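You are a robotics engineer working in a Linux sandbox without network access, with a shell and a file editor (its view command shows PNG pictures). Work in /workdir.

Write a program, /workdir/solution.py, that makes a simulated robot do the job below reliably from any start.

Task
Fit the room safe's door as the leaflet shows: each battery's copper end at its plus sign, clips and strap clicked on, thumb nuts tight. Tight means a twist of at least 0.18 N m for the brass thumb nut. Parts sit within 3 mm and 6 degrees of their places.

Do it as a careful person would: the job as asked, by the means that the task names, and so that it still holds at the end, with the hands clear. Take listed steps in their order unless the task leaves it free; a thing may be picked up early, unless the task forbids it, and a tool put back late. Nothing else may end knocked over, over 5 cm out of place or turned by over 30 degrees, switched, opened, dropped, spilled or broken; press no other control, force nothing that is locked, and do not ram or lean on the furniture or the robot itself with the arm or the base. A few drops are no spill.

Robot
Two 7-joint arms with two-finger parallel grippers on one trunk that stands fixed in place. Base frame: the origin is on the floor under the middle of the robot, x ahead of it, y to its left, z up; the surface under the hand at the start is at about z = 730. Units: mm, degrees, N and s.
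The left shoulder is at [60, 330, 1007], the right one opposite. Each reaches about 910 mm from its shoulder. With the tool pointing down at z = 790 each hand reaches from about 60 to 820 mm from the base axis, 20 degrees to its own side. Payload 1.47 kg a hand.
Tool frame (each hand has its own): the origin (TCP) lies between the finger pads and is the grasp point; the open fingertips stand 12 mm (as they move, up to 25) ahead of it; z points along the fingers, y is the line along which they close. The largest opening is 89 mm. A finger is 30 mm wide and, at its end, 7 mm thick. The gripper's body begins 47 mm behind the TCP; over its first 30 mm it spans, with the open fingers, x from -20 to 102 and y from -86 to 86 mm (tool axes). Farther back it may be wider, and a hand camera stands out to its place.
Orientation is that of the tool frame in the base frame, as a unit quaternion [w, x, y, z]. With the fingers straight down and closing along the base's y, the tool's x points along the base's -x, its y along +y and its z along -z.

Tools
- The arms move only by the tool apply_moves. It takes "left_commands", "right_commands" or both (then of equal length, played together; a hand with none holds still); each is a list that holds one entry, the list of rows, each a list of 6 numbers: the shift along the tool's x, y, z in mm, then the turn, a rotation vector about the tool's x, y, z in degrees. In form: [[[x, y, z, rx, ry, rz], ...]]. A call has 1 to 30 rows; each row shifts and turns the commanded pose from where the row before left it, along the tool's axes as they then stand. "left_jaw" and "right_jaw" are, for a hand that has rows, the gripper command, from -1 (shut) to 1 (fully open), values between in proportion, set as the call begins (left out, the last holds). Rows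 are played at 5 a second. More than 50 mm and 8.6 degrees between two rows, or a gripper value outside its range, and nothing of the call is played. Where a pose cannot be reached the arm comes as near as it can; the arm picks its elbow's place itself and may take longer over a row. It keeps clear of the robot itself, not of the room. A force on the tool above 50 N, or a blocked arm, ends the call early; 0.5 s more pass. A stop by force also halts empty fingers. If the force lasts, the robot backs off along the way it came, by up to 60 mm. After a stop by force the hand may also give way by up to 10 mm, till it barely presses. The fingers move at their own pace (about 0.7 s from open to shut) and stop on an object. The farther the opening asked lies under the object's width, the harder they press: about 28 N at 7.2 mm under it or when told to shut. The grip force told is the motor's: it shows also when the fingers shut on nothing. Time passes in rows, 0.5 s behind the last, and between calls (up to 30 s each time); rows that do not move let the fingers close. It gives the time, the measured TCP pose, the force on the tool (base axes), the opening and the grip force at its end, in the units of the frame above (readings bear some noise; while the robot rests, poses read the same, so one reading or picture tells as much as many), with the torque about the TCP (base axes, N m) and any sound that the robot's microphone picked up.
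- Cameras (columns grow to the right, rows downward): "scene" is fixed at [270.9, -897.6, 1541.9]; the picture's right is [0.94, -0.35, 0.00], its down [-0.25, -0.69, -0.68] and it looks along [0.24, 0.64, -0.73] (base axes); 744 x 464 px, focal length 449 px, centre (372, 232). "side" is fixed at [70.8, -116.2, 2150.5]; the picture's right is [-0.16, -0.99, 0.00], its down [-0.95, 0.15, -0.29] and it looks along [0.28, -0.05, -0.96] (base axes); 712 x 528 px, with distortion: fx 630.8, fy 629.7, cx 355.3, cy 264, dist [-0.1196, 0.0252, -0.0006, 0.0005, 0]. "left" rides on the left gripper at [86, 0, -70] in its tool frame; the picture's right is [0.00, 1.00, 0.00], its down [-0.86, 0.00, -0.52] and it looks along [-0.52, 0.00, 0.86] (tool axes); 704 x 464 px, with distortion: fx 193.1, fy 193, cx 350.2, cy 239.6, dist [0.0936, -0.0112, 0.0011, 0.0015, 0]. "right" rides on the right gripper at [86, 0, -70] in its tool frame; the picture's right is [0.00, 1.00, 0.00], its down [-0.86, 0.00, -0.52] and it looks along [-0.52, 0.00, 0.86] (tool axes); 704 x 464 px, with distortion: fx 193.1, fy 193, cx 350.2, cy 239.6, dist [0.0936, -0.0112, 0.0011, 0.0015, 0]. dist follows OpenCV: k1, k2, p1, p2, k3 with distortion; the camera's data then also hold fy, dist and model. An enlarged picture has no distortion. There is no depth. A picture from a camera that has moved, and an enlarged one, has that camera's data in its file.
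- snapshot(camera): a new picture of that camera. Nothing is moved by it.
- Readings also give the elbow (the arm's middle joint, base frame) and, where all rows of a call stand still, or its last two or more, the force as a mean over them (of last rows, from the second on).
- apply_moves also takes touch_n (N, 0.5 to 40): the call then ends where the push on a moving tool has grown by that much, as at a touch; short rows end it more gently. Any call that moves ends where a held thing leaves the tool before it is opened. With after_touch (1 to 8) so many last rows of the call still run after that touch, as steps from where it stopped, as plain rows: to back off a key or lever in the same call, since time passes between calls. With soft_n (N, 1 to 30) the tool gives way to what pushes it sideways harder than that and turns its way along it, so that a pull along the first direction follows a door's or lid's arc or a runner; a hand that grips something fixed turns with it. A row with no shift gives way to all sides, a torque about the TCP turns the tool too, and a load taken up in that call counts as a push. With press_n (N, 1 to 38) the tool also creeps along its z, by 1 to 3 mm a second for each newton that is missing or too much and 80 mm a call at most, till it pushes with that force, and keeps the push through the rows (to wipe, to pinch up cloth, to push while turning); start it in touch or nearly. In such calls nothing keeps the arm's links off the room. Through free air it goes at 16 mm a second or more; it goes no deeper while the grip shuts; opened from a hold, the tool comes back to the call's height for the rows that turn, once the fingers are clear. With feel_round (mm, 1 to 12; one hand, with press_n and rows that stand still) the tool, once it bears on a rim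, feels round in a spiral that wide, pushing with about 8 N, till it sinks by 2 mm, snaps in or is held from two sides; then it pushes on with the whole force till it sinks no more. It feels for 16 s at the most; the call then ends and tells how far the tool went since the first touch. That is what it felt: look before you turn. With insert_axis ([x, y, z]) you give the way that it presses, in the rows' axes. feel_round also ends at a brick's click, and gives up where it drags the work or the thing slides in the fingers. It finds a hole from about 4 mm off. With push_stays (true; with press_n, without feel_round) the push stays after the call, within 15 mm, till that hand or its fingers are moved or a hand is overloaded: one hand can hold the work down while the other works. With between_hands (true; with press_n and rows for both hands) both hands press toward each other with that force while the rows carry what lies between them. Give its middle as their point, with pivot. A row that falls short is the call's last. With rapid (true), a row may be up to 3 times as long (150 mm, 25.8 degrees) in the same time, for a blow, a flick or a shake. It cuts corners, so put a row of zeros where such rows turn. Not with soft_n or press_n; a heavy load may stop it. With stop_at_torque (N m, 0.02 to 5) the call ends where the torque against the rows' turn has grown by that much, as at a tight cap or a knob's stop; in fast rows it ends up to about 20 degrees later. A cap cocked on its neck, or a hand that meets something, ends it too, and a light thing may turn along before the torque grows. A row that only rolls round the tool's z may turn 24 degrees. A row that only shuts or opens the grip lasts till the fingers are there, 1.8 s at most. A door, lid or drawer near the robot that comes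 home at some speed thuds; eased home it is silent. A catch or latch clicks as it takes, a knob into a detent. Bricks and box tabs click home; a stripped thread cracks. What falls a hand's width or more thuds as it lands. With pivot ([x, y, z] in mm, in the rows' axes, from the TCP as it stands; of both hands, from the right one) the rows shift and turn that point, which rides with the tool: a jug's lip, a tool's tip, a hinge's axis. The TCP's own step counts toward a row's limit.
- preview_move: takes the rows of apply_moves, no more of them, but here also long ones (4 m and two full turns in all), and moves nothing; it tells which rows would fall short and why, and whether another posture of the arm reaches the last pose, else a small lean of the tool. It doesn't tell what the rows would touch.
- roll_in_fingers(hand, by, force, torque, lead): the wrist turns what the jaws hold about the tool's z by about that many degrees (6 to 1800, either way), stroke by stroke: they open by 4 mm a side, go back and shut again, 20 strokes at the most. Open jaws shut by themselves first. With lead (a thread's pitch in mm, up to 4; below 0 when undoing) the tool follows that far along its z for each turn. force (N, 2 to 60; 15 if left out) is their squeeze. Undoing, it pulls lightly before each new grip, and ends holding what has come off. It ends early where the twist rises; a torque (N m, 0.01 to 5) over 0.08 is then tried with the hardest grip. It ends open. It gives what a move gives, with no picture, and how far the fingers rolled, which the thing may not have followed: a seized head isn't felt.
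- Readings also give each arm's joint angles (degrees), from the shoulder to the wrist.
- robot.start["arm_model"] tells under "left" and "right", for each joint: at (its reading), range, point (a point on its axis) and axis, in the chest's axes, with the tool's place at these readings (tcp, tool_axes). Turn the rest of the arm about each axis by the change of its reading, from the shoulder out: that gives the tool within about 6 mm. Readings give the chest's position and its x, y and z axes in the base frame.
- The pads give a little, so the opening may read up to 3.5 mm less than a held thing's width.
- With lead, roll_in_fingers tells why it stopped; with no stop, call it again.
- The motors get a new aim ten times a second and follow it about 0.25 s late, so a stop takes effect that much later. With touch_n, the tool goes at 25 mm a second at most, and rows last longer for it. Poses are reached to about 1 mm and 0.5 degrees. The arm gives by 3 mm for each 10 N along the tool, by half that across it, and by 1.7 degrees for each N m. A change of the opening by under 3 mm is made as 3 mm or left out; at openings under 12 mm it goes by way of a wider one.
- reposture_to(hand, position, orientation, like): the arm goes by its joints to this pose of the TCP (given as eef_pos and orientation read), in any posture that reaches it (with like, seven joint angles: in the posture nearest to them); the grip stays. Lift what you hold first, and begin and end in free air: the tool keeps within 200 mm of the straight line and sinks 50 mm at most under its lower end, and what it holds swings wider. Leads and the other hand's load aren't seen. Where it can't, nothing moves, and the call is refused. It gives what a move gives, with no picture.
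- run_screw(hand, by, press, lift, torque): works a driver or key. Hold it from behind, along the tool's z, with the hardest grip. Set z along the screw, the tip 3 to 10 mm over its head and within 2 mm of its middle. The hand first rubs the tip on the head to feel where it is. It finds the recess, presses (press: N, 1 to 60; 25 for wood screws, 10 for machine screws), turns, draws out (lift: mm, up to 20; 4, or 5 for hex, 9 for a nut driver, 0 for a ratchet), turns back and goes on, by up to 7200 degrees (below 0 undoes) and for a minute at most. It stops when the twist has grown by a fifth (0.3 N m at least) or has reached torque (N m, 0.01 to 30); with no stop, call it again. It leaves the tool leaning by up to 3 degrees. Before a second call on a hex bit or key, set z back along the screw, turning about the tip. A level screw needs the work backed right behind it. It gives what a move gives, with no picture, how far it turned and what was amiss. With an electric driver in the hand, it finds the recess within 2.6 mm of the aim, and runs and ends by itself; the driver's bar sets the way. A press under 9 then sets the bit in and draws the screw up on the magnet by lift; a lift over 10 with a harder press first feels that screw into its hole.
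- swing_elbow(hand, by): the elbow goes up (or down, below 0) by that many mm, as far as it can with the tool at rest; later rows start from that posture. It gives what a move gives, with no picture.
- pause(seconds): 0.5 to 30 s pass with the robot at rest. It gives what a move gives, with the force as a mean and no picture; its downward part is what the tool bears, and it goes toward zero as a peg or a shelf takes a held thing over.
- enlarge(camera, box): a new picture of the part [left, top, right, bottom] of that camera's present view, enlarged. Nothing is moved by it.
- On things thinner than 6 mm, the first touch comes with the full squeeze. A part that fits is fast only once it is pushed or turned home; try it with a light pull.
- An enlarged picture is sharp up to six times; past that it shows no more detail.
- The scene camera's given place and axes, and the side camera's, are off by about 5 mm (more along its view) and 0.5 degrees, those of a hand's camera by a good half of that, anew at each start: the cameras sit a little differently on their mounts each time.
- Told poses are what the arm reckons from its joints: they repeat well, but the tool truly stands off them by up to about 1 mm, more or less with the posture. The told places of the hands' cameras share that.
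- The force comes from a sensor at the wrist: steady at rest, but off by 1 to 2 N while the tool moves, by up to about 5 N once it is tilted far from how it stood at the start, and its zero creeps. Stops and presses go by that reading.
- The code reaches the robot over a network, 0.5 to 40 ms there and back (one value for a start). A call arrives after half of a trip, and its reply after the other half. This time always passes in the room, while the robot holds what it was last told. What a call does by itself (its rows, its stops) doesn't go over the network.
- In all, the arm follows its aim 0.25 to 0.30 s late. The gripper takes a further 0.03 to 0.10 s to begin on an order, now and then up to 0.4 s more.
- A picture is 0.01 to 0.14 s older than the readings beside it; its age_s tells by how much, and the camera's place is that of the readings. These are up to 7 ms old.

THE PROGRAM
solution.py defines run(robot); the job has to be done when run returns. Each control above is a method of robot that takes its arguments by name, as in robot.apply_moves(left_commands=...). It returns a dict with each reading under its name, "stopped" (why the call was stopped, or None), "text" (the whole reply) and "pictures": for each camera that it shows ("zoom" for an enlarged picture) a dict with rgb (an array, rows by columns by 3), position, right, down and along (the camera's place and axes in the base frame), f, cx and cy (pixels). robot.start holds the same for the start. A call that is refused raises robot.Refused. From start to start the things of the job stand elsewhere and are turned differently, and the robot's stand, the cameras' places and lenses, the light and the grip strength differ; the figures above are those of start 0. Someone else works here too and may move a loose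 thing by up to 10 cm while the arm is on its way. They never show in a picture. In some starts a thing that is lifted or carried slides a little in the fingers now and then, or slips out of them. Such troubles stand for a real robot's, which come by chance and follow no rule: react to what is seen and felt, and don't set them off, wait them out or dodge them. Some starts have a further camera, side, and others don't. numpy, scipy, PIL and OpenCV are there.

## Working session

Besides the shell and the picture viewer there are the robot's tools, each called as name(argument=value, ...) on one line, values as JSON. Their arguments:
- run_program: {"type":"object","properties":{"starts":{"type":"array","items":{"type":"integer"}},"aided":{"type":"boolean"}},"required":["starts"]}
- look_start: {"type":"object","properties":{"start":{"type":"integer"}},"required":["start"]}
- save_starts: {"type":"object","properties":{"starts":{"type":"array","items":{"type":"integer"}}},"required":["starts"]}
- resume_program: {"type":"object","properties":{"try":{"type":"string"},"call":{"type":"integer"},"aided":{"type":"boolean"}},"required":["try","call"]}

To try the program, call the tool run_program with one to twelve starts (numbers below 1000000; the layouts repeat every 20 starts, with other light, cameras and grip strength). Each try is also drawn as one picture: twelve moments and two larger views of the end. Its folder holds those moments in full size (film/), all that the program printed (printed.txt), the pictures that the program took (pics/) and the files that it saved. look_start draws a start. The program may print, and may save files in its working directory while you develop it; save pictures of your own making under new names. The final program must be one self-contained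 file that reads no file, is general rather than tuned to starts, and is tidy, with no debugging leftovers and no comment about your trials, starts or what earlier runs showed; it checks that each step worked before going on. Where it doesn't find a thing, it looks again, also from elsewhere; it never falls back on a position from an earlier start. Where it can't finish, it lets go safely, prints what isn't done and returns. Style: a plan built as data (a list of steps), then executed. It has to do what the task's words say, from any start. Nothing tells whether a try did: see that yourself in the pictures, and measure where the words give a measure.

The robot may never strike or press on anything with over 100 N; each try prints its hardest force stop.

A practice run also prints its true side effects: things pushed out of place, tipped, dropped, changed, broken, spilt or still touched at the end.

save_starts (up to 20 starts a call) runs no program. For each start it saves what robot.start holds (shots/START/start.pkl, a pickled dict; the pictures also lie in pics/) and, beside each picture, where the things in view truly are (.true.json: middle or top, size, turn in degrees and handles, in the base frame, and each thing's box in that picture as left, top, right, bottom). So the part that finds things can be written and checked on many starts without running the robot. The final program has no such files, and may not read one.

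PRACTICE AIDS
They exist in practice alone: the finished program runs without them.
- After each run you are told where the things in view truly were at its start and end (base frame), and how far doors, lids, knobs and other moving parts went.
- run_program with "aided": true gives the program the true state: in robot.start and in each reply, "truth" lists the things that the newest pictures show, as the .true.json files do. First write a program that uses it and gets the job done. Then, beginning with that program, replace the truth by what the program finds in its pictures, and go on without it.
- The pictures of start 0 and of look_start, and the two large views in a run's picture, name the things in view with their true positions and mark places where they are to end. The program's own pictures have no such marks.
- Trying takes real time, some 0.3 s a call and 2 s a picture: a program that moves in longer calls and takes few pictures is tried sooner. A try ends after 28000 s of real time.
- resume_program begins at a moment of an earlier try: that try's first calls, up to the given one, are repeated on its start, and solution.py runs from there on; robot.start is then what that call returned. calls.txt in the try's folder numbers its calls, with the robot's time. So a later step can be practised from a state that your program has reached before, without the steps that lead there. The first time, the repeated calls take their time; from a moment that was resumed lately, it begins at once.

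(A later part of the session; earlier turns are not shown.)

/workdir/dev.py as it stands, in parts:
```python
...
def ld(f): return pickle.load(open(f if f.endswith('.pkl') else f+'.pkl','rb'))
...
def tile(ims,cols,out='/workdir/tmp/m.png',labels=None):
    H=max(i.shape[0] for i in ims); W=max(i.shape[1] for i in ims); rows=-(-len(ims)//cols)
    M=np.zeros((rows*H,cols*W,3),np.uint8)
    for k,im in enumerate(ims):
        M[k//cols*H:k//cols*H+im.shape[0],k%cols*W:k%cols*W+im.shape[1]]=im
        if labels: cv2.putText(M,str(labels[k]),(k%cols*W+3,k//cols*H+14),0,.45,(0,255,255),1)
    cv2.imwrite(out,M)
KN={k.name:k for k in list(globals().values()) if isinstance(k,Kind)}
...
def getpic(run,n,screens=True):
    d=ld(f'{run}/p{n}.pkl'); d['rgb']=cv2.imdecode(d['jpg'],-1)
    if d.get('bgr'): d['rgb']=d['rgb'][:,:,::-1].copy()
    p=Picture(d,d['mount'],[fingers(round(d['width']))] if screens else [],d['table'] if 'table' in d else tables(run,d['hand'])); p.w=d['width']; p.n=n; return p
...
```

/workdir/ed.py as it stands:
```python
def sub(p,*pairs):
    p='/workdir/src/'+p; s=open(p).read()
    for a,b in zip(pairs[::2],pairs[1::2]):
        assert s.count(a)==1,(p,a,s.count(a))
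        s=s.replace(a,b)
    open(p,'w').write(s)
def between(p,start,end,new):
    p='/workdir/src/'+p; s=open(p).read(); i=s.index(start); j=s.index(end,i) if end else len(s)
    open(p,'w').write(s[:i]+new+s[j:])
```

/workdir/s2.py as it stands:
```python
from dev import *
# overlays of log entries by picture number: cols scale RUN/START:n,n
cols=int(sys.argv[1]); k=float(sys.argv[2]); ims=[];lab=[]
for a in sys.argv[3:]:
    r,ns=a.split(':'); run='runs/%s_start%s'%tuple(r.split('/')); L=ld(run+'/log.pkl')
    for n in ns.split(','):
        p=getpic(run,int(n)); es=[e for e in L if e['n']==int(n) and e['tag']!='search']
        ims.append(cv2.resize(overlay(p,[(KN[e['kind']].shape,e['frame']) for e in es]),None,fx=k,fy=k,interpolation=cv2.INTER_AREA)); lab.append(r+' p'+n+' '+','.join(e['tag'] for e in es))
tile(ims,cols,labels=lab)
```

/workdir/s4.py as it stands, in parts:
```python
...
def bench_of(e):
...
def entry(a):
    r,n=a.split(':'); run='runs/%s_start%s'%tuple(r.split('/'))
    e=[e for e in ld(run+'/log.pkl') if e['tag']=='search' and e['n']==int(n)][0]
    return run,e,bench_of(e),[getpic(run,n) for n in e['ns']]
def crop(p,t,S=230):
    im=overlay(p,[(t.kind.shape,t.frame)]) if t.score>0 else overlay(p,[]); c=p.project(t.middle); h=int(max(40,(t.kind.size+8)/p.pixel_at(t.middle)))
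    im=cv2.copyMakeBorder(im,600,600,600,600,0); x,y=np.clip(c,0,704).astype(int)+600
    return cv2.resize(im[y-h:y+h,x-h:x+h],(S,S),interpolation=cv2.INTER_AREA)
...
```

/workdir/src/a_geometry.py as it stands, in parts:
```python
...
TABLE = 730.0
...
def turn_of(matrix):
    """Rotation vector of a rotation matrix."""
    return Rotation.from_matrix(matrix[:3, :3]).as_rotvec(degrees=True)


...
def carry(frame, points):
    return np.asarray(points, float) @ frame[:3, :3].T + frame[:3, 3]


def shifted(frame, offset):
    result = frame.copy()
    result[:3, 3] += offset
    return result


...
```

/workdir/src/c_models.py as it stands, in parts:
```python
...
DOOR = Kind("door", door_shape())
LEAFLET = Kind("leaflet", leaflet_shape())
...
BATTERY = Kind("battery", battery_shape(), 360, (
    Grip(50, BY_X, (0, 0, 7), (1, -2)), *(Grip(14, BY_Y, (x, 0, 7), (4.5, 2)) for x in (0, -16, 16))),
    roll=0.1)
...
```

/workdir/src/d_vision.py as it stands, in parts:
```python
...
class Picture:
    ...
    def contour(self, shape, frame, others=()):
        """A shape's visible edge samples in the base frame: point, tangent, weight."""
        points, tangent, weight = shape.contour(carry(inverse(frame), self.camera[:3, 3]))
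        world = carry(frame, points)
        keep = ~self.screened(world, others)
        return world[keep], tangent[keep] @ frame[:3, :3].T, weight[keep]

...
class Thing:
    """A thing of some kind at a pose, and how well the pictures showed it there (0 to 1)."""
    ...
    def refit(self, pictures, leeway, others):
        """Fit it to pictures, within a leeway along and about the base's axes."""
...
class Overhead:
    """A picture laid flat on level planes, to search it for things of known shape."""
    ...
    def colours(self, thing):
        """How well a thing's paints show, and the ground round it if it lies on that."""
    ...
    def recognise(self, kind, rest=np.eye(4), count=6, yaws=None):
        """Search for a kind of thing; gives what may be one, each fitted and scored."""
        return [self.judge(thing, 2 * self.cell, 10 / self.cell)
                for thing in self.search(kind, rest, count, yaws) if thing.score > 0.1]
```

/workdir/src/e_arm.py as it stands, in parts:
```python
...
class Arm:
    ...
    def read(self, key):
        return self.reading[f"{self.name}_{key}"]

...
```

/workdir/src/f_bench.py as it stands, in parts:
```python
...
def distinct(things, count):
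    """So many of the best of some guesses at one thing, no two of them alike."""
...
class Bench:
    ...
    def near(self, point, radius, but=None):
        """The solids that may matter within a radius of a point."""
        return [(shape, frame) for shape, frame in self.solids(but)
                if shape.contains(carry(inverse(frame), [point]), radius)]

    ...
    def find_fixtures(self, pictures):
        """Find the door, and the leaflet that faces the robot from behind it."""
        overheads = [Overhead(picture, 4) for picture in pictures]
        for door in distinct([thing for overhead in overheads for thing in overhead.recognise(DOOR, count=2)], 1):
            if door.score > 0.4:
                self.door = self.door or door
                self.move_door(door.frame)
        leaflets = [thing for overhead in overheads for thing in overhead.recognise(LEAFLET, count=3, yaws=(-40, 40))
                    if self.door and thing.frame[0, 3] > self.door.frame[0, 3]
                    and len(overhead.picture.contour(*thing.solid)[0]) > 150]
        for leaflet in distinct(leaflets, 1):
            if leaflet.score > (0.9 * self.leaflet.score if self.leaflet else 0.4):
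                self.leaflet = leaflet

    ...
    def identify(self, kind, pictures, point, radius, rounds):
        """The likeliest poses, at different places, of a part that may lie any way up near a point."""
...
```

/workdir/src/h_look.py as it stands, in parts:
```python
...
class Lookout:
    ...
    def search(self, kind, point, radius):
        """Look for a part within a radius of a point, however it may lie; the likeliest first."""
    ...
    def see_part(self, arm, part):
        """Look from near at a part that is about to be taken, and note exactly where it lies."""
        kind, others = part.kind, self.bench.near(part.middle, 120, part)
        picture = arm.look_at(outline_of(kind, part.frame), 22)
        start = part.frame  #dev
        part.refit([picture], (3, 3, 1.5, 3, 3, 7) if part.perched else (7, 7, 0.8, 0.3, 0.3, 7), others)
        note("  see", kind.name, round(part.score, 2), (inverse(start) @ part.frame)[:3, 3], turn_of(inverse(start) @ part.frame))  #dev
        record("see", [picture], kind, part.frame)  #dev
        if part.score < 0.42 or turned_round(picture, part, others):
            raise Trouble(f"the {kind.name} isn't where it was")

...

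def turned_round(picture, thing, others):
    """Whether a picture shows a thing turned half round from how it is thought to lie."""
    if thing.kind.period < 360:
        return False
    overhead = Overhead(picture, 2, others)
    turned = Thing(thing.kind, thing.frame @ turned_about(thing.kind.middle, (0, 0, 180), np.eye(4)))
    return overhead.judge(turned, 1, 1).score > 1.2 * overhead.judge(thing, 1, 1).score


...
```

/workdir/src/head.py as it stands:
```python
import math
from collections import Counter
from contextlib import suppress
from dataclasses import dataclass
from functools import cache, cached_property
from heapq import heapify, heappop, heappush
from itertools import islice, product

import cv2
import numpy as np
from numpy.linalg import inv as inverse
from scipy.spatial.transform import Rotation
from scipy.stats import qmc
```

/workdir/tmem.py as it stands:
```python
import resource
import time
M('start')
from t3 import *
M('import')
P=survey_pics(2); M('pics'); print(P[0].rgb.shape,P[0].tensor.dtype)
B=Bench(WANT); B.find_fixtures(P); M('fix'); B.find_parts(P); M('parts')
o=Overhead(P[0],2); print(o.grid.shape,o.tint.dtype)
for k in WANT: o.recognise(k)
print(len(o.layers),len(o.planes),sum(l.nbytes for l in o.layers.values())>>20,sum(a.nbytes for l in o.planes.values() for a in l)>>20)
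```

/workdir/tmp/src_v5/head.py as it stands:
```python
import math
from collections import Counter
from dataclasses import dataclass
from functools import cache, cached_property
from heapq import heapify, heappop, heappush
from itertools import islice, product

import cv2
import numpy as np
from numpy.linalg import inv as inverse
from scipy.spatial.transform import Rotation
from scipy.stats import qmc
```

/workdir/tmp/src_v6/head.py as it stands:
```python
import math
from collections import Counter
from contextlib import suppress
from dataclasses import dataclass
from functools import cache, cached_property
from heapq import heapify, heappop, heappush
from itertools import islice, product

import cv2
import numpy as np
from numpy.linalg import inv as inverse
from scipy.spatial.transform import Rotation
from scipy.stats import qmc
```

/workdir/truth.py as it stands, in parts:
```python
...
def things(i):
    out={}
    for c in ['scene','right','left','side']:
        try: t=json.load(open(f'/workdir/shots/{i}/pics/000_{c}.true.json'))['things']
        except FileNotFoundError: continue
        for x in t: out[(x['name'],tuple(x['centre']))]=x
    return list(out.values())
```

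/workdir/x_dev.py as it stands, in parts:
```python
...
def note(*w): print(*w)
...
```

```bash
cd /workdir; python - <<'E'
from ed import *
sub('f_bench.py','''        overheads = [Overhead(picture, 4) for picture in pictures]
        for door in distinct([thing for overhead in overheads for thing in overhead.recognise(DOOR, count=2)], 1):
''','''        doors = [thing for picture in pictures for thing in Overhead(picture, 4).recognise(DOOR, count=2)]
        for door in distinct(doors, 1):
''','''        leaflets = [thing for overhead in overheads for thing in overhead.recognise(LEAFLET, count=3, yaws=(-40, 40))
                    if self.door and thing.frame[0, 3] > self.door.frame[0, 3]
                    and len(overhead.picture.contour(*thing.solid)[0]) > 150]
''','''        leaflets = [thing for picture in pictures
                    for thing in Overhead(picture, 4).recognise(LEAFLET, count=3, yaws=(-40, 40))
                    if self.door and thing.frame[0, 3] > self.door.frame[0, 3]
                    and len(picture.contour(*thing.solid)[0]) > 150]
''')
E
cat >> tmem.py <<'E'
from s4 import entry
for a in '021/42:60 021/53:119 021/58:80 021/58:82'.split()[2:]+['016/3:14','016/3:16','016/6:43']:
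    run,e,B,P=entry(a); B.identify(KN[e['kind']],P,e['frame'][:3,3],e['radius'],3 if e['radius']<50 else 1); M(a)
E
OMP_NUM_THREADS=1 python tmem.py
```

```text
import 114 114 0.5
pics 168 168 0.8
fix 194 175 3.3
parts 235 219 22.7
  identify battery [(0.67, array([504.,  93., 742.]), 1), (0.56, array([508.,  92., 744.]), 2), (0.49, array([508.,  92., 742.]), 1)]
021/58:80 235 221 32.1
  identify battery [(0.79, array([505.,  93., 743.]), 1), (0.62, array([504.,  93., 741.]), 0), (0.6, array([505.,  89., 746.]), 2)]
021/58:82 235 221 53.9
  identify locking bar [(0.56, array([ 453., -740.,  745.]), 0), (0.51, array([ 458., -738.,  739.]), 90), (0.5, array([ 447., -742.,  739.]), 90)]
016/3:14 235 223 61.9
  identify locking bar [(0.59, array([ 453., -741.,  746.]), 0), (0.55, array([ 459., -738.,  740.]), 90), (0.53, array([ 447., -742.,  740.]), 90)]
016/3:16 235 223 72.6
  identify yoke [(0.76, array([ 327., -367.,  740.]), 0), (0.63, array([ 327., -363.,  750.]), 0), (0.63, array([ 327., -363.,  750.]), 4)]
016/6:43 235 232 86.0
```

```bash
cd /workdir; python - <<'E'
from dev import *
L=ld('runs/021_start58/log.pkl')
for e in L:
    if e['kind']=='battery' and e['tag'] in('see','search'): print(e['tag'],e['n'],e['frame'][:3,3],turn_of(e['frame']))
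for n,f in L[0]['things']:
    if 'batt' in n: print(n,f[:3,3],turn_of(f))
E
python s2.py 2 1 021/58:79,85
```

```text
see 69 [651.85  56.02 729.89] [  0.     0.   -74.36]
see 74 [560.55 198.86 730.05] [ -0.    -0.01 -17.99]
see 79 [502.54  90.07 735.36] [   0.1     0.03 -112.65]
search 80 [502.98  89.39 742.  ] [0. 0. 0.]
search 82 [503.91  93.09 742.  ] [0. 0. 0.]
see 85 [504.93  93.15 735.55] [   0.85    0.55 -113.16]
see 92 [719.61  96.42 729.89] [  0.     0.   -42.79]
search 95 [456.49 125.01 742.  ] [0. 0. 0.]
search 97 [452.   122.71 742.  ] [0. 0. 0.]
see 100 [452.24 122.95 729.74] [ 0.    0.01 -0.12]
battery rack [548.54  73.58 730.22] [  0.    -0.06 157.45]
battery [718.58  96.57 729.98] [ -0.    -0.   -43.04]
battery [558.47 198.94 730.06] [ -0.    -0.01 -18.16]
battery [651.23  56.33 730.04] [ -0.    -0.   -74.28]
battery [500.12  92.19 736.  ] [   0.      0.   -113.18]
```

View /workdir/tmp/m.png

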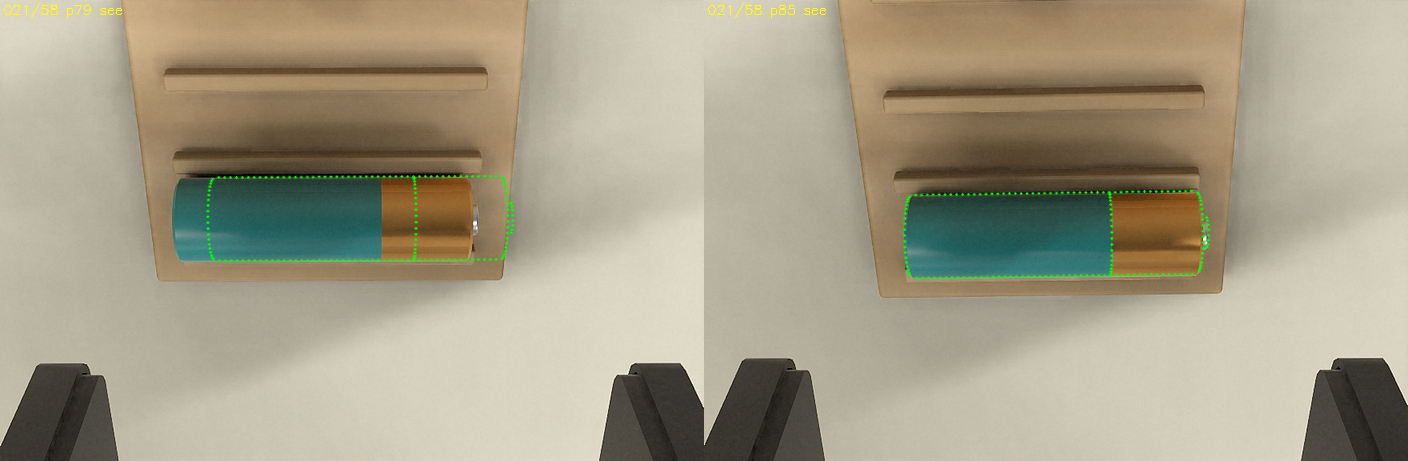

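```bash
cd /workdir; cat > t22.py <<'E'
from dev import *
from s4 import bench_of,crop
ims=[];lab=[]
for run in sorted(glob.glob('runs/019_*')+glob.glob('runs/02*_start*')):
    if not os.path.exists(run+'/log.pkl'): continue
    try: L=ld(run+'/log.pkl')
    except Exception: continue
    sc=[float(l.split('see ')[1].split('[')[0].split()[-1]) for l in open(run+'/printed.txt') if '  see ' in l]
    S=[e for e in L if e['tag']=='see']
    for e,s in zip(S,sc):
        if s<0.62:
            p=getpic(run,e['n']); t=Thing(KN[e['kind']],e['frame'],1); ims.append(crop(p,t,220)); lab.append(f"{run[5:8]}/{run[14:]}:{e['n']} {s}")
print(len(ims)); tile(ims[:42],7,labels=lab)
E
OMP_NUM_THREADS=1 python t22.py
```

```text
40
```

View /workdir/tmp/m.png

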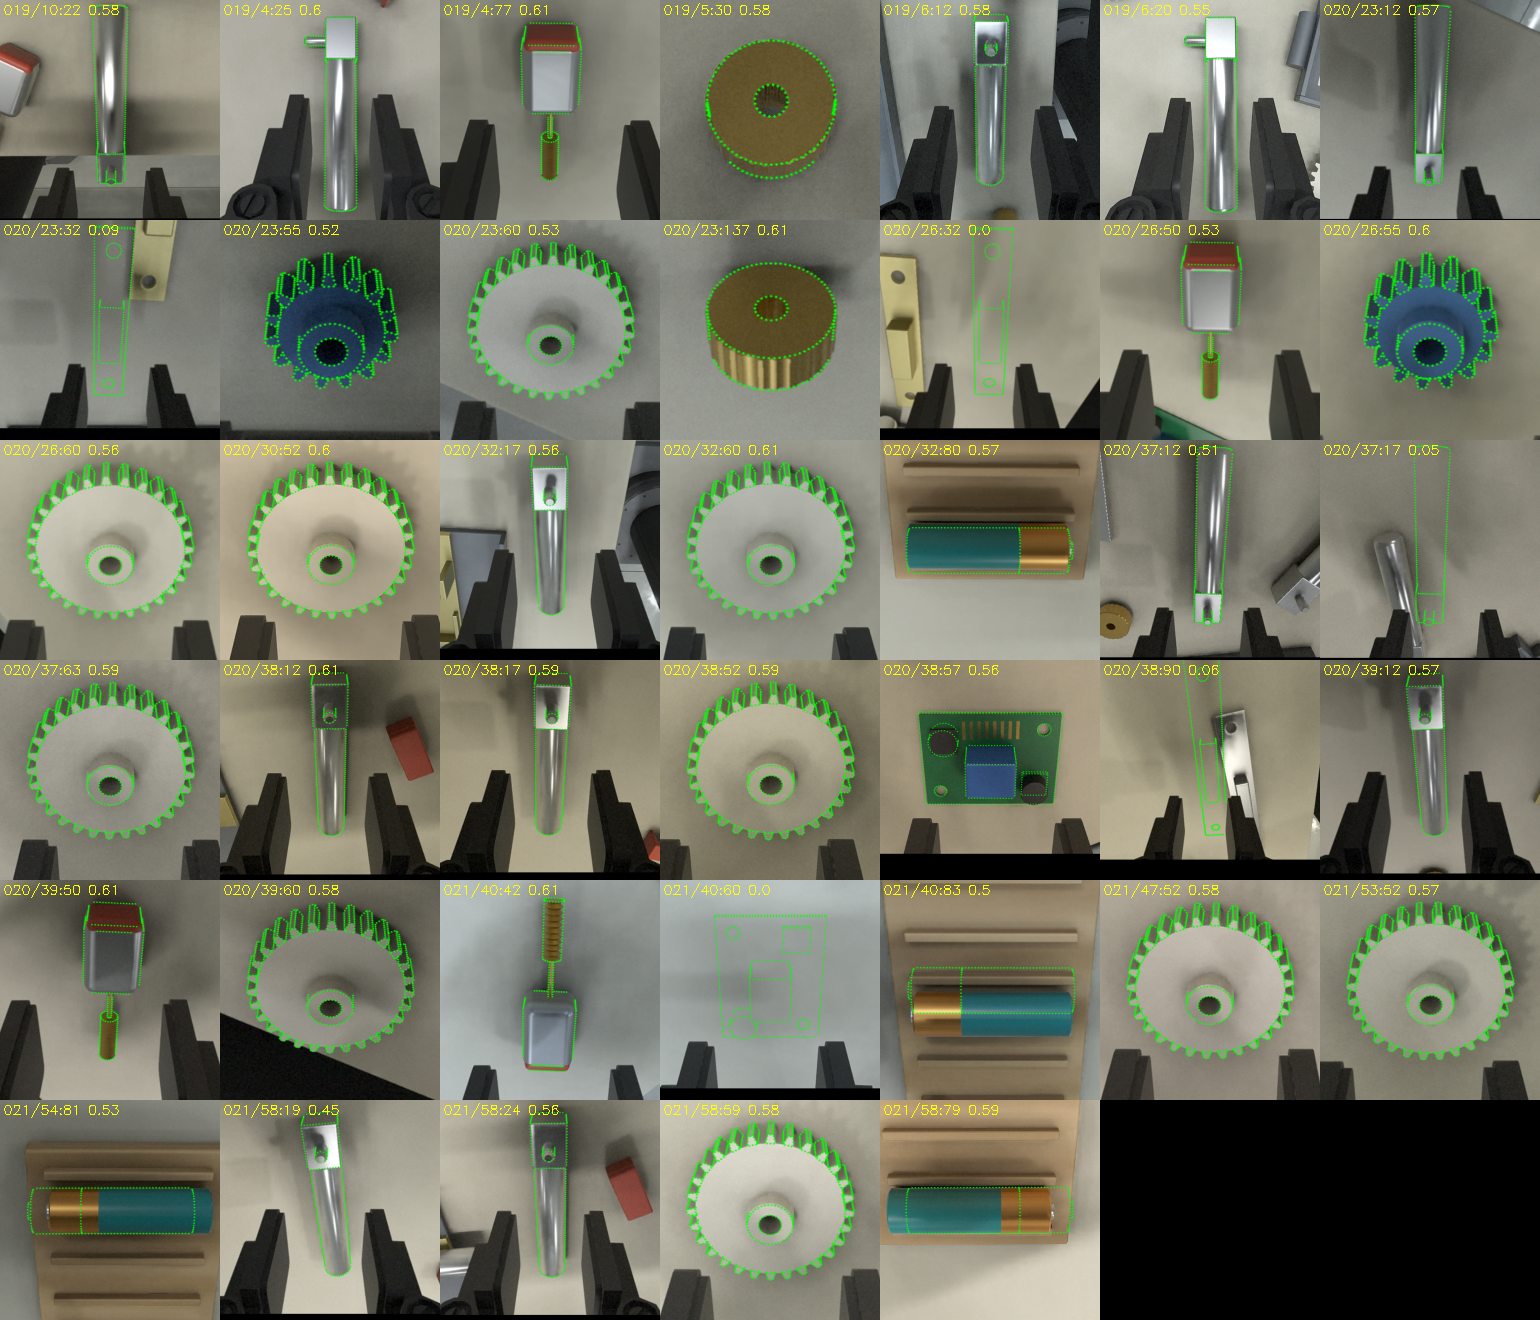

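```bash
cd /workdir; python - <<'E'
from ed import *
sub('h_look.py','''        start = part.frame  #dev
        part.refit([picture], (3, 3, 1.5, 3, 3, 7) if part.perched else (7, 7, 0.8, 0.3, 0.3, 7), others)
''','''        tilted = Thing(kind, part.frame)
        start = part.frame  #dev
        part.refit([picture], (9, 9, 0.8, 0.3, 0.3, 7), others)
        if tilted.perched:
            tilted.refit([picture], (3, 3, 1.5, 3, 3, 7), others)
            if tilted.score > part.score - 0.03:
                part.frame, part.score = tilted.frame, tilted.score
''')
E
cat > t23.py <<'E'
from dev import *
from s4 import bench_of,crop
from multiprocessing import Pool
def one(run):
    out=[]
    if not os.path.exists(run+'/log.pkl'): return out
    try: L=ld(run+'/log.pkl')
    except Exception: return out
    sc=[float(l.split('see ')[1].split('[')[0].split()[-1]) for l in open(run+'/printed.txt') if '  see ' in l]
    S=[i for i,e in enumerate(L) if e['tag']=='see']
    for i,s in zip(S,sc):
        e=L[i]
        c=[f for n,f in L[i-1]['things'] if n==e['kind'] and np.linalg.norm(f[:3,3]-e['frame'][:3,3])<14]
        if not c or s<0.3: continue
        B=bench_of(e); p=getpic(run,e['n']); kind=KN[e['kind']]
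        part=Thing(kind,c[0]); others=B.near(part.middle,120); tilted=Thing(kind,part.frame)
        part.refit([p],(9,9,.8,.3,.3,7),others)
        if tilted.perched:
            tilted.refit([p],(3,3,1.5,3,3,7),others)
            if tilted.score>part.score-.03: part.frame,part.score=tilted.frame,tilted.score
        d=np.linalg.norm(part.middle-carry(e['frame'],kind.middle))
        out.append((run[5:],e['n'],kind.name,s,round(part.score,2),round(d,1),round(np.linalg.norm(part.middle-carry(c[0],kind.middle)),1)))
    return out
with Pool(2) as pool: R=sum(pool.map(one,sorted(glob.glob('runs/019_*')+glob.glob('runs/02*_start*'))),[])
print(len(R))
for r in R:
    if r[5]>0.7 or abs(r[3]-r[4])>.05: print(r)
print(np.percentile([r[6] for r in R],[50,90,99,100]))
E
OMP_NUM_THREADS=1 python t23.py
```

```text
273
('019_start7', 113, 'strap', 0.82, 0.82, np.float64(0.8), np.float64(2.3))
('020_start32', 80, 'battery', 0.57, 0.86, np.float64(1.7), np.float64(5.3))
('020_start39', 90, 'strap', 0.76, 0.81, np.float64(0.9), np.float64(2.6))
('021_start54', 81, 'battery', 0.53, 0.83, np.float64(5.4), np.float64(5.4))
('021_start58', 79, 'battery', 0.59, 0.88, np.float64(5.6), np.float64(5.6))
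[1.9  3.58 5.53 6.2 ]
```

```bash
cd /workdir; cat > t24.py <<'E'
from dev import *
from s4 import bench_of,crop
run='runs/021_start40'
L=ld(run+'/log.pkl')
for n,f in L[0]['things']:
    if 'batt' in n: print(n,f[:3,3],turn_of(f))
for i,e in enumerate(L):
    if e['tag']=='see' and e['kind']=='battery':
        print(e['n'],e['frame'][:3,3],turn_of(e['frame']))
        c=[f for n,f in L[i-1]['things'] if n==e['kind'] and np.linalg.norm(f[:3,3]-e['frame'][:3,3])<14]
        if not c: continue
        B=bench_of(e); p=getpic(run,e['n'])
        for lw in ((9,9,.8,.3,.3,7),(12,12,.8,.3,.3,7),(3,3,1.5,3,3,7)):
            part=Thing(BATTERY,c[0]); part.refit([p],lw,B.near(part.middle,120)); print('  ',lw,part.frame[:3,3],part.score)
import truth
print([ (t['name'],t['centre']) for t in truth.things(0) if 'batt' in t['name']])
E
OMP_NUM_THREADS=1 python t24.py; grep -n "BATTERY\|RACK" -A3 src/c_models.py | head -60
```

```text
battery rack [649.6   17.04 730.13] [0.04 0.01 2.78]
battery [744.51 127.63 729.98] [  0.     0.   -19.12]
battery [506.1  101.7  730.08] [-0.   -0.01 -2.42]
battery [602.69  14.6  736.  ] [  0.     0.   -87.83]
battery [629.32  18.81 736.  ] [ -0.    -0.   -87.56]
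73 [508.48 100.61 730.33] [ 0.   -0.   -2.78]
   (9, 9, 0.8, 0.3, 0.3, 7) [508.48 100.61 730.33] 0.8758953620214016
   (12, 12, 0.8, 0.3, 0.3, 7) [508.48 100.61 730.33] 0.8759422388393433
   (3, 3, 1.5, 3, 3, 7) [508.39 100.47 730.58] 0.8922824594657872
78 [603.15  16.53 735.99] [  0.4    0.41 -87.3 ]
   (9, 9, 0.8, 0.3, 0.3, 7) [603.18  16.44 736.03] 0.8767759572375902
   (12, 12, 0.8, 0.3, 0.3, 7) [603.18  16.44 736.03] 0.8768069500272921
   (3, 3, 1.5, 3, 3, 7) [603.15  16.53 735.99] 0.8942027075575033
83 [628.63  16.95 736.  ] [ -0.14  -0.14 -87.65]
   (9, 9, 0.8, 0.3, 0.3, 7) [627.21  16.82 735.98] 0.34457848581475514
   (12, 12, 0.8, 0.3, 0.3, 7) [618.46  16.03 735.98] 0.3408199506334197
   (3, 3, 1.5, 3, 3, 7) [628.63  16.95 736.  ] 0.5043359870355953
92 [ 613.8  -410.99  730.21] [-0.   0.  89.7]
100 [745.58 127.87 729.76] [ -0.    -0.   -19.17]
   (9, 9, 0.8, 0.3, 0.3, 7) [745.58 127.89 729.76] 0.7375309630635288
   (12, 12, 0.8, 0.3, 0.3, 7) [745.58 127.87 729.77] 0.737848913588628
   (3, 3, 1.5, 3, 3, 7) [745.41 127.94 729.41] 0.7581668436134484
103 [535.95  28.97 730.19] [  0.     0.01 -44.96]
[('double-a battery', [604.0, 15.0, 743.0]), ('double-a battery', [637.0, 17.0, 743.0]), ('double-a battery', [508.0, 101.0, 737.0]), ('double-a battery', [745.0, 127.0, 737.0])]
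194:RACK = Kind("battery rack", rack_shape(), 180)
195-BAR = Kind("locking bar", bar_shape(), 360, (
196-    Grip(18, BY_Y, (-22, 0, 9), (3,)), Grip(18, BY_Y, (-42, 0, 9), (2,)),
197-    Grip(18, ROUND_X, (-3, 0, 9), (3.5,)), Grip(18, BY_Y, (22, 0, 9), (5,))), (ON_LEFT, ON_RIGHT))
--
217:BATTERY = Kind("battery", battery_shape(), 360, (
218-    Grip(50, BY_X, (0, 0, 7), (1, -2)), *(Grip(14, BY_Y, (x, 0, 7), (4.5, 2)) for x in (0, -16, 16))),
219-    roll=0.1)
220-STRAP = Kind("strap", staple_shape(18, 95.1, 13.8, 4, "white"), 180, (
```

```bash
cd /workdir; python - <<'E'
from ed import *
between('h_look.py','        tilted = Thing(kind, part.frame)\n','        note("  see", kind.name','''        start = part.frame  #dev
        pin_down(picture, part, others)
''')
sub('h_look.py','''def turned_round(picture''','''def pin_down(picture, thing, others):
    """Fit a thing, whose pose is known to about 10 mm, to a near picture."""
    kind, middle = thing.kind, thing.middle
    leeway = (3, 3, 1.5, 3, 3, 7) if thing.perched else (7, 7, 0.8, 0.3, 0.3, 7)
    overhead = Overhead(picture, 1, others, middle, kind.size + 15)
    rest = shifted(thing.frame, -np.r_[thing.frame[:2, 3], TABLE])
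    guesses = [thing, *(guess for guess in overhead.search(kind, rest, 2, (-6, 7))
                        if 2 < np.linalg.norm(guess.middle - middle) < 12)]
    for guess in guesses:
        guess.refit([picture], leeway, others)
    best = max(guesses, key=lambda guess: guess.score * overhead.colours(guess))
    thing.frame, thing.score = best.frame, best.score


def turned_round(picture''')
E
grep -n "pin_down" -B3 -A3 src/h_look.py | head -30
python - <<'E'
s=open('/workdir/t23.py').read()
a=s.index("; tilted="); b=s.index("        d=np.linalg")
s=s[:a]+"\n        t0=time.process_time(); pin_down(p,part,others); t0=time.process_time()-t0\n"+s[b:]
s=s.replace("round(d,1),round(np.linalg.norm(part.middle-carry(c[0],kind.middle)),1))","round(d,1),round(np.linalg.norm(part.middle-carry(c[0],kind.middle)),1),t0)").replace("from multi","import time\nfrom multi")+"print(np.percentile([r[7] for r in R],[50,90,99,100]))\n"
open('/workdir/t23.py','w').write(s)
E
OMP_NUM_THREADS=1 python t23.py
```

```text
126-        kind, others = part.kind, self.bench.near(part.middle, 120, part)
127-        picture = arm.look_at(outline_of(kind, part.frame), 22)
128-        start = part.frame  #dev
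129:        pin_down(picture, part, others)
130-        note("  see", kind.name, round(part.score, 2), (inverse(start) @ part.frame)[:3, 3], turn_of(inverse(start) @ part.frame))  #dev
131-        record("see", [picture], kind, part.frame)  #dev
132-        if part.score < 0.42 or turned_round(picture, part, others):
--
176-        return score > 0.4 and in_place(kind, off) and not turned_round(picture, Thing(kind, frame), bench.solids())
177-
178-
179:def pin_down(picture, thing, others):
180-    """Fit a thing, whose pose is known to about 10 mm, to a near picture."""
181-    kind, middle = thing.kind, thing.middle
182-    leeway = (3, 3, 1.5, 3, 3, 7) if thing.perched else (7, 7, 0.8, 0.3, 0.3, 7)
273
('019_start4', 90, 'strap', 0.77, 0.77, np.float64(0.9), np.float64(2.1), 0.08629939699999989)
('020_start32', 80, 'battery', 0.57, 0.87, np.float64(1.6), np.float64(5.2), 0.13927360599999972)
('020_start36', 50, 'motor', 0.68, 0.7, np.float64(0.9), np.float64(3.5), 0.21054891600000047)
('020_start39', 90, 'strap', 0.76, 0.81, np.float64(0.9), np.float64(2.5), 0.09458477299999934)
('021_start40', 83, 'battery', 0.5, 0.82, np.float64(8.8), np.float64(8.2), 0.1553660999999984)
('021_start54', 81, 'battery', 0.53, 0.84, np.float64(5.4), np.float64(5.4), 0.08740616499999732)
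('021_start58', 79, 'battery', 0.59, 0.89, np.float64(5.6), np.float64(5.6), 0.13379087900000286)
[1.9  3.6  5.74 8.2 ]
[0.11 0.26 0.61 0.69]
```

```bash
cd /workdir; cat src/g_holds.py; python build.py --final; awk 'length>110' solution.py | wc -l; wc -l solution.py; python -m pyflakes solution.py 2>&1 | head
```

```text
# ---------------------------------------------------------------- choosing holds and ways

CRUISE = 60.0  # The hand and its load travel this high over the table.
RELEASE = 4.5  # The fingers open by this much to let go.
HANDY_LEAN, MOST_LEAN = 55.0, 80.0
WRIST_BEND = 12.0  # A straighter wrist may flip over.
DETOUR = 12.0  # The cost of setting a part down on its way.
SIGHTS = ((-12, -12), (-38, -12), (-14, 12), (24, 24))  # A line of sight's pitch, and the camera's.


@dataclass(eq=False)
class Release:
    """The pose over z = 0 in which a part is let go, and the direction in it that then ends up."""
    frame: np.ndarray
    up: np.ndarray
    cost: float


@dataclass(eq=False)
class Hold:
    """A way to hold a part: the tool's pose in the part's frame, and the opening."""
    kind: Kind
    tool: np.ndarray
    width: float
    cost: float
    centred: bool

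    @property
    def lean(self):
        """How far the tool leans while the part is upright."""
        return float(slant(-self.tool[:3, 2]))

    @cached_property
    def possible(self):
        """Whether the hand meets the part with nothing but the pads."""
        part = [(self.kind.rough, np.eye(4))]
        return not (collides(fingers(self.width + 2, 14), self.tool, part, 0.2)
                    or collides(HAND_BODY, self.tool, part, 3))

    @cached_property
    def release(self):
        """The best way to leave the part on the table."""
        kind, axis = self.kind, unit(righting(-self.tool[:3, 2]))
        best = Release(np.eye(4), UP, math.inf)
        for lean in np.arange(min(self.lean, MOST_LEAN - 2.5), -2.5, -2.5):
            tilt = self.lean - lean
            frame = kind.resting(pose(rotation=axis * tilt))
            drop = max(0.0, 1.5 - lowest(fingers(self.width, 8), frame @ self.tool))
            if tilt < best.cost and drop < 10 and lowest(HAND_BODY, raised(frame, drop) @ self.tool) > 8:
                up, *nearly = (kind.topples(*turn(axis * (tilt + off))[2].round(2)) for off in (0, -10, 10))
                fall = np.linalg.norm(righting(frame[:3, :3] @ up))
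                cost = 1.5 * (slant(up) + max(map(slant, nearly))) + fall + 6 * drop + 3 * max(lean - HANDY_LEAN, 0)
                best = Release(raised(frame, drop), up, cost) if cost < best.cost else best
        return best


@cache
def holds(kind):
    """All holds of a kind, and their tool poses and costs as arrays."""
    found = []
    for rank, grip in enumerate(kind.grips):
        for line, sense, lean in product(grip.lines, (1, -1), range(-180, 180, 10)):
            straight = -UP if abs(line[2]) < 1e-6 else np.cross(line, (1, 0, 0))
            ahead = turn(line * lean) @ straight
            tool = pose(grip.at)
            tool[:3, :3] = np.c_[np.cross(line * sense, ahead), line * sense, ahead]
            for (level, past), aside in product(enumerate(grip.past), (0, 8, -8)):
                offset = tool[:3, :3] @ (aside, 0, past - fingertip(grip.width))
                found.append(Hold(kind, shifted(tool, offset), grip.width,
                                  6 * rank + 3 * level + abs(aside) / 2, aside == 0))
    return found, np.array([hold.tool for hold in found]), np.array([hold.cost for hold in found])


def alike(kind, frame):
    """The poses in which a thing looks as it does in this one."""
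    period = kind.period or 30
    return [frame @ flat(0, 0, 0, turns * period) for turns in range(round(360 / period))]


def backed(tool, distance):
    return shifted(tool, -tool[:3, 2] * distance)


def strain(arm, tools):
    """How awkward each of an array of tool poses is for an arm; infinite if out of the question."""
    lean, slack = slant(-tools[..., :3, 2]), arm.chain.slack(tools)
    twist = np.abs(arm.chain.wrist_turn(tools))
    cost = (np.maximum(lean / 2, 3 * lean - 2.5 * HANDY_LEAN) + 30 * np.abs(tools[..., 2, 1])
            + np.maximum(np.abs(slack - 255) - 195, 0) / 5 + np.maximum(twist / 60, (twist - 125) / 2))
    return np.where((lean > MOST_LEAN) | (twist > 152) | (slack < 0) | arm.crosses(tools), np.inf, cost)


@dataclass(eq=False)
class Move:
    """A plan to take a part, with the fingers opened by play beyond it, to a pose."""
    cost: float
    arm: Arm
    part: Thing
    hold: Hold
    play: float = 0.0
    goal: np.ndarray = None
    to_seat: bool = False
    checked: int = 0

    def __lt__(self, other):
        return self.cost < other.cost


class Planner:
    """Chooses how to hold parts and which ways to go, clear of what is on the table."""

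    def __init__(self, bench, arms):
        self.bench, self.arms = bench, arms
        self.tried = []  # The holds that the part in work has been taken by so far.

    def has_room(self, arm, tool, width, play, gap, but=None):
        """Whether an arm can bring its fingers to a pose, opened by play beyond a width."""
        shape, solids = fingers(width, play), self.bench.solids(but)
        return (lowest(shape, tool) > TABLE + min(gap, 1.0) and lowest(HAND_BODY, tool) > TABLE + 7
                and self.clears_leaflet(tool, width + play, 8)
                and not collides(shape, tool, solids, gap) and not collides(HAND_BODY, tool, solids, 5)
                and all(arm.reaches(there, WRIST_BEND) for there in (tool, self.cruising(backed(tool, 28)))))

    def clears_leaflet(self, tool, width, gap, load=None):
        leaflet = [thing.solid for thing in [self.bench.leaflet] if thing]
        return not (collides(HAND_BODY, tool, leaflet, gap)
                    or collides(fingers(round(width)), tool, leaflet, gap - 4)
                    or load and collides(load.kind.rough, tool @ load.frame, leaflet, gap - 4))

    def cheapest(self, part, frame, further, checks):
        """The cheapest Move of a part from a pose, or None.

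        further(arm) bounds from below what each hold costs after the pick. Each check fills in
        some of a move and tells what that adds to its cost; it is asked only where it matters.
        """
        def take(move):
            for play, gap in ((5, 0.7), (9, 1.0), (14, 2.5)):
                if not (self.has_room(move.arm, frame @ move.hold.tool, move.hold.width, play, gap, part)
                        and move.hold.possible):
                    break
                move.play = play
            return (14 - move.play) / 2 if move.play else math.inf

        all_holds, tools, own_costs = holds(part.kind)
        repeats = sum(np.abs(tools - hold.tool)[:, :3, 1:3].max((1, 2)) < 0.3 for hold in self.tried)
        checks, moves = [checks[0], take, *checks[1:]], []
        for arm in self.arms:
            costs = own_costs + repeats ** 3 + strain(arm, frame @ tools) + further(arm)
            moves += [Move(costs[i], arm, part, all_holds[i]) for i in np.flatnonzero(np.isfinite(costs))]
        heapify(moves)
        while moves and moves[0].checked < len(checks):
            move = heappop(moves)
            move.cost += checks[move.checked](move)
            move.checked += 1
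            if math.isfinite(move.cost):
                heappush(moves, move)
        return moves[0] if moves else None

    def direct(self, part, seat, most_lean):
        """A function that gives the best Move of a part from any pose to its seat, or None."""
        seats, tools = np.array(alike(part.kind, seat)), holds(part.kind)[1]

        @cache
        def further(arm):
            placing = 2 * strain(arm, seats[:, None] @ tools).min(0)
            return np.where(slant(-tools[:, :3, 2]) > most_lean + 0.1, np.inf, placing)

        @cache
        def best_seat(arm, hold):
            costs = strain(arm, seats @ hold.tool)
            for i in np.argsort(costs)[:np.isfinite(costs).sum() * (hold.centred or most_lean > 0)]:
                if self.has_room(arm, seats[i] @ hold.tool, hold.width, RELEASE, 0.3, part):
                    return seats[i], 2 * (costs[i] - costs.min())
            return None, math.inf

        def put_in(move):
            move.to_seat, (move.goal, cost) = True, best_seat(move.arm, move.hold)
            return cost

        return lambda frame: self.cheapest(part, frame, further, [put_in])

    def ferry(self, part, direct):
        """The best Move that sets a part down so that it can then be fitted or righted; or None."""
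        lean, tries = slant(-holds(part.kind)[1][:, :3, 2]), iter(range(120))

        def further(_):
            return np.minimum(lean, HANDY_LEAN) / 2 + np.maximum(lean - HANDY_LEAN, 0)

        def let_go(move, most_tilt=math.inf):
            release = move.hold.release
            return release.cost - max(move.hold.lean - HANDY_LEAN, 0) if slant(release.up) < most_tilt else math.inf

        def put_down(move):
            tilt = slant(move.hold.release.up)
            for (move.goal, landed), _, _ in zip(self.places(move.arm, part, move.hold), range(20), tries):
                follows = direct(landed) if tilt < 10 else self.cheapest(
                    part, landed, further, [lambda second: let_go(second, tilt - 30)])
                if follows:
                    return DETOUR + follows.cost
            return math.inf

        return self.cheapest(part, part.frame, further, [let_go, put_down])

    def choose(self, parts, seat, most_lean):
        """The best next Move toward having one of some parts in a seat, or None."""
        directs = {part: self.direct(part, seat, most_lean) for part in parts}
        moves = [move for part in parts if (move := directs[part](part.frame))]
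        if all(move.cost > 2 * DETOUR for move in moves):
            moves += [move for part in parts if (move := self.ferry(part, directs[part]))]
        return min(moves, default=None)

    def places(self, arm, part, hold):
        """Free poses in which to let a held part go, handy ones first, each with how it lands."""
        kind, release = part.kind, hold.release
        spots = self.bench.free_spots(min(kind.size + 15, 35), part)
        frames = np.array([flat(x, y, TABLE, yaw) @ release.frame for x, y in spots for yaw in range(0, 360, 45)])
        stretch = np.linalg.norm(frames[:, :2, 3] - self.arms[-1].chain.shoulder[:2], axis=1)
        costs = (strain(arm, frames @ hold.tool) + np.maximum(stretch - 600, 0) / 8
                 + np.linalg.norm(frames[:, :3, 3] - part.middle, axis=1) / 40)
        solids, tried = self.bench.solids(part), Counter()
        for i in np.argsort(costs)[:np.isfinite(costs).sum()]:
            patch, tool = tuple(frames[i, :2, 3] // 60), frames[i] @ hold.tool
            if tried[patch] < 2 and self.clears_leaflet(tool, hold.width, 30):
                poses = frames[i], settled(kind, frames[i], release.up)
                if (not any(collides(kind.rough, frame, solids, 15) for frame in poses)
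                        and self.has_room(arm, tool, hold.width, 10, 5, part)):
                    tried[patch] += 1
                    yield poses

    def views(self, point, distance):
        """Arms and tool poses whose cameras look at a point from so far, the handiest first."""
        options = []
        for arm, yaw, (sight, pitch) in product(self.arms, range(0, 360, 30), SIGHTS):
            tool = lens_pose(point + turn(lean_toward(yaw, sight)) @ UP * distance, yaw, pitch)
            options.append((float(strain(arm, tool)) + 4 * arm.parked + (pitch - sight) / 9, arm, tool))
        for cost, arm, tool in sorted(options, key=lambda option: option[0]):
            if math.isfinite(cost) and self.has_room(arm, tool, 60, 0, 10):
                yield arm, tool

    @staticmethod
    def cruising(tool, load=None):
        """A pose, raised if need be till the hand and its load clear everything low."""
        low = min(lowest(fingers(20), tool), lowest(HAND_BODY, tool),
                  lowest(load.kind.rough, tool @ load.frame) if load else math.inf)
        return raised(tool, max(0.0, TABLE + CRUISE - low))

    def route(self, arm, goal):
        """Poses that lead to a goal: up, across (round the leaflet if need be) and down."""
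        first, last = self.cruising(arm.aim, arm.load), self.cruising(goal, arm.load)
        away, width = np.array([-1.0, 0, 0]), arm.read("width")
        for gap, (out, back) in product((20, 6, 0), sorted(product((0, 70, 150, 260), repeat=2), key=sum)):
            way = [first, shifted(first, away * out), shifted(last, away * back), last]
            legs = [tool for a, b in zip(way, way[1:]) for tool in arm.between(a, b, 25)]
            legs = [tool for tool in legs if not (np.allclose(tool, first) or np.allclose(tool, last))]
            if all(self.clears_leaflet(tool, width, gap, arm.load) and arm.reaches(tool) for tool in legs):
                way = [arm.aim, *way, goal]
                return [b for a, b in zip(way, way[1:]) if not np.allclose(a, b, atol=1e-3)] or [goal]
        raise Trouble("there is no free way")

    def park(self, arm):
        if not arm.parked:
            self.go_by_way(arm, arm.berth)

    def go_by_way(self, arm, goal, **options):
        """Follow a route. To and from the berth it leads high, over whatever stands next door."""
        if arm.parked or goal is arm.berth:
            low = goal if arm.parked else arm.aim
            high = raised(low, max(0.0, arm.berth[2, 3] - 120 - low[2, 3]))
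            if arm.reaches(high):
                arm.go(*self.route(arm, high), **options)
        arm.go(*self.route(arm, goal), step=36 if arm.load else 48, **options)

    def travel(self, arm, goal, **options):
        """Bring an arm to a pose through free air, with the other one out of its way."""
        for other in self.arms:
            if other is not arm:
                self.park(other)
        self.go_by_way(arm, goal, **options)
        if arm.wound:
            arm.unwind()
            self.go_by_way(arm, goal, **options)
21
2244 solution.py
python3.13: No module named pyflakes
```

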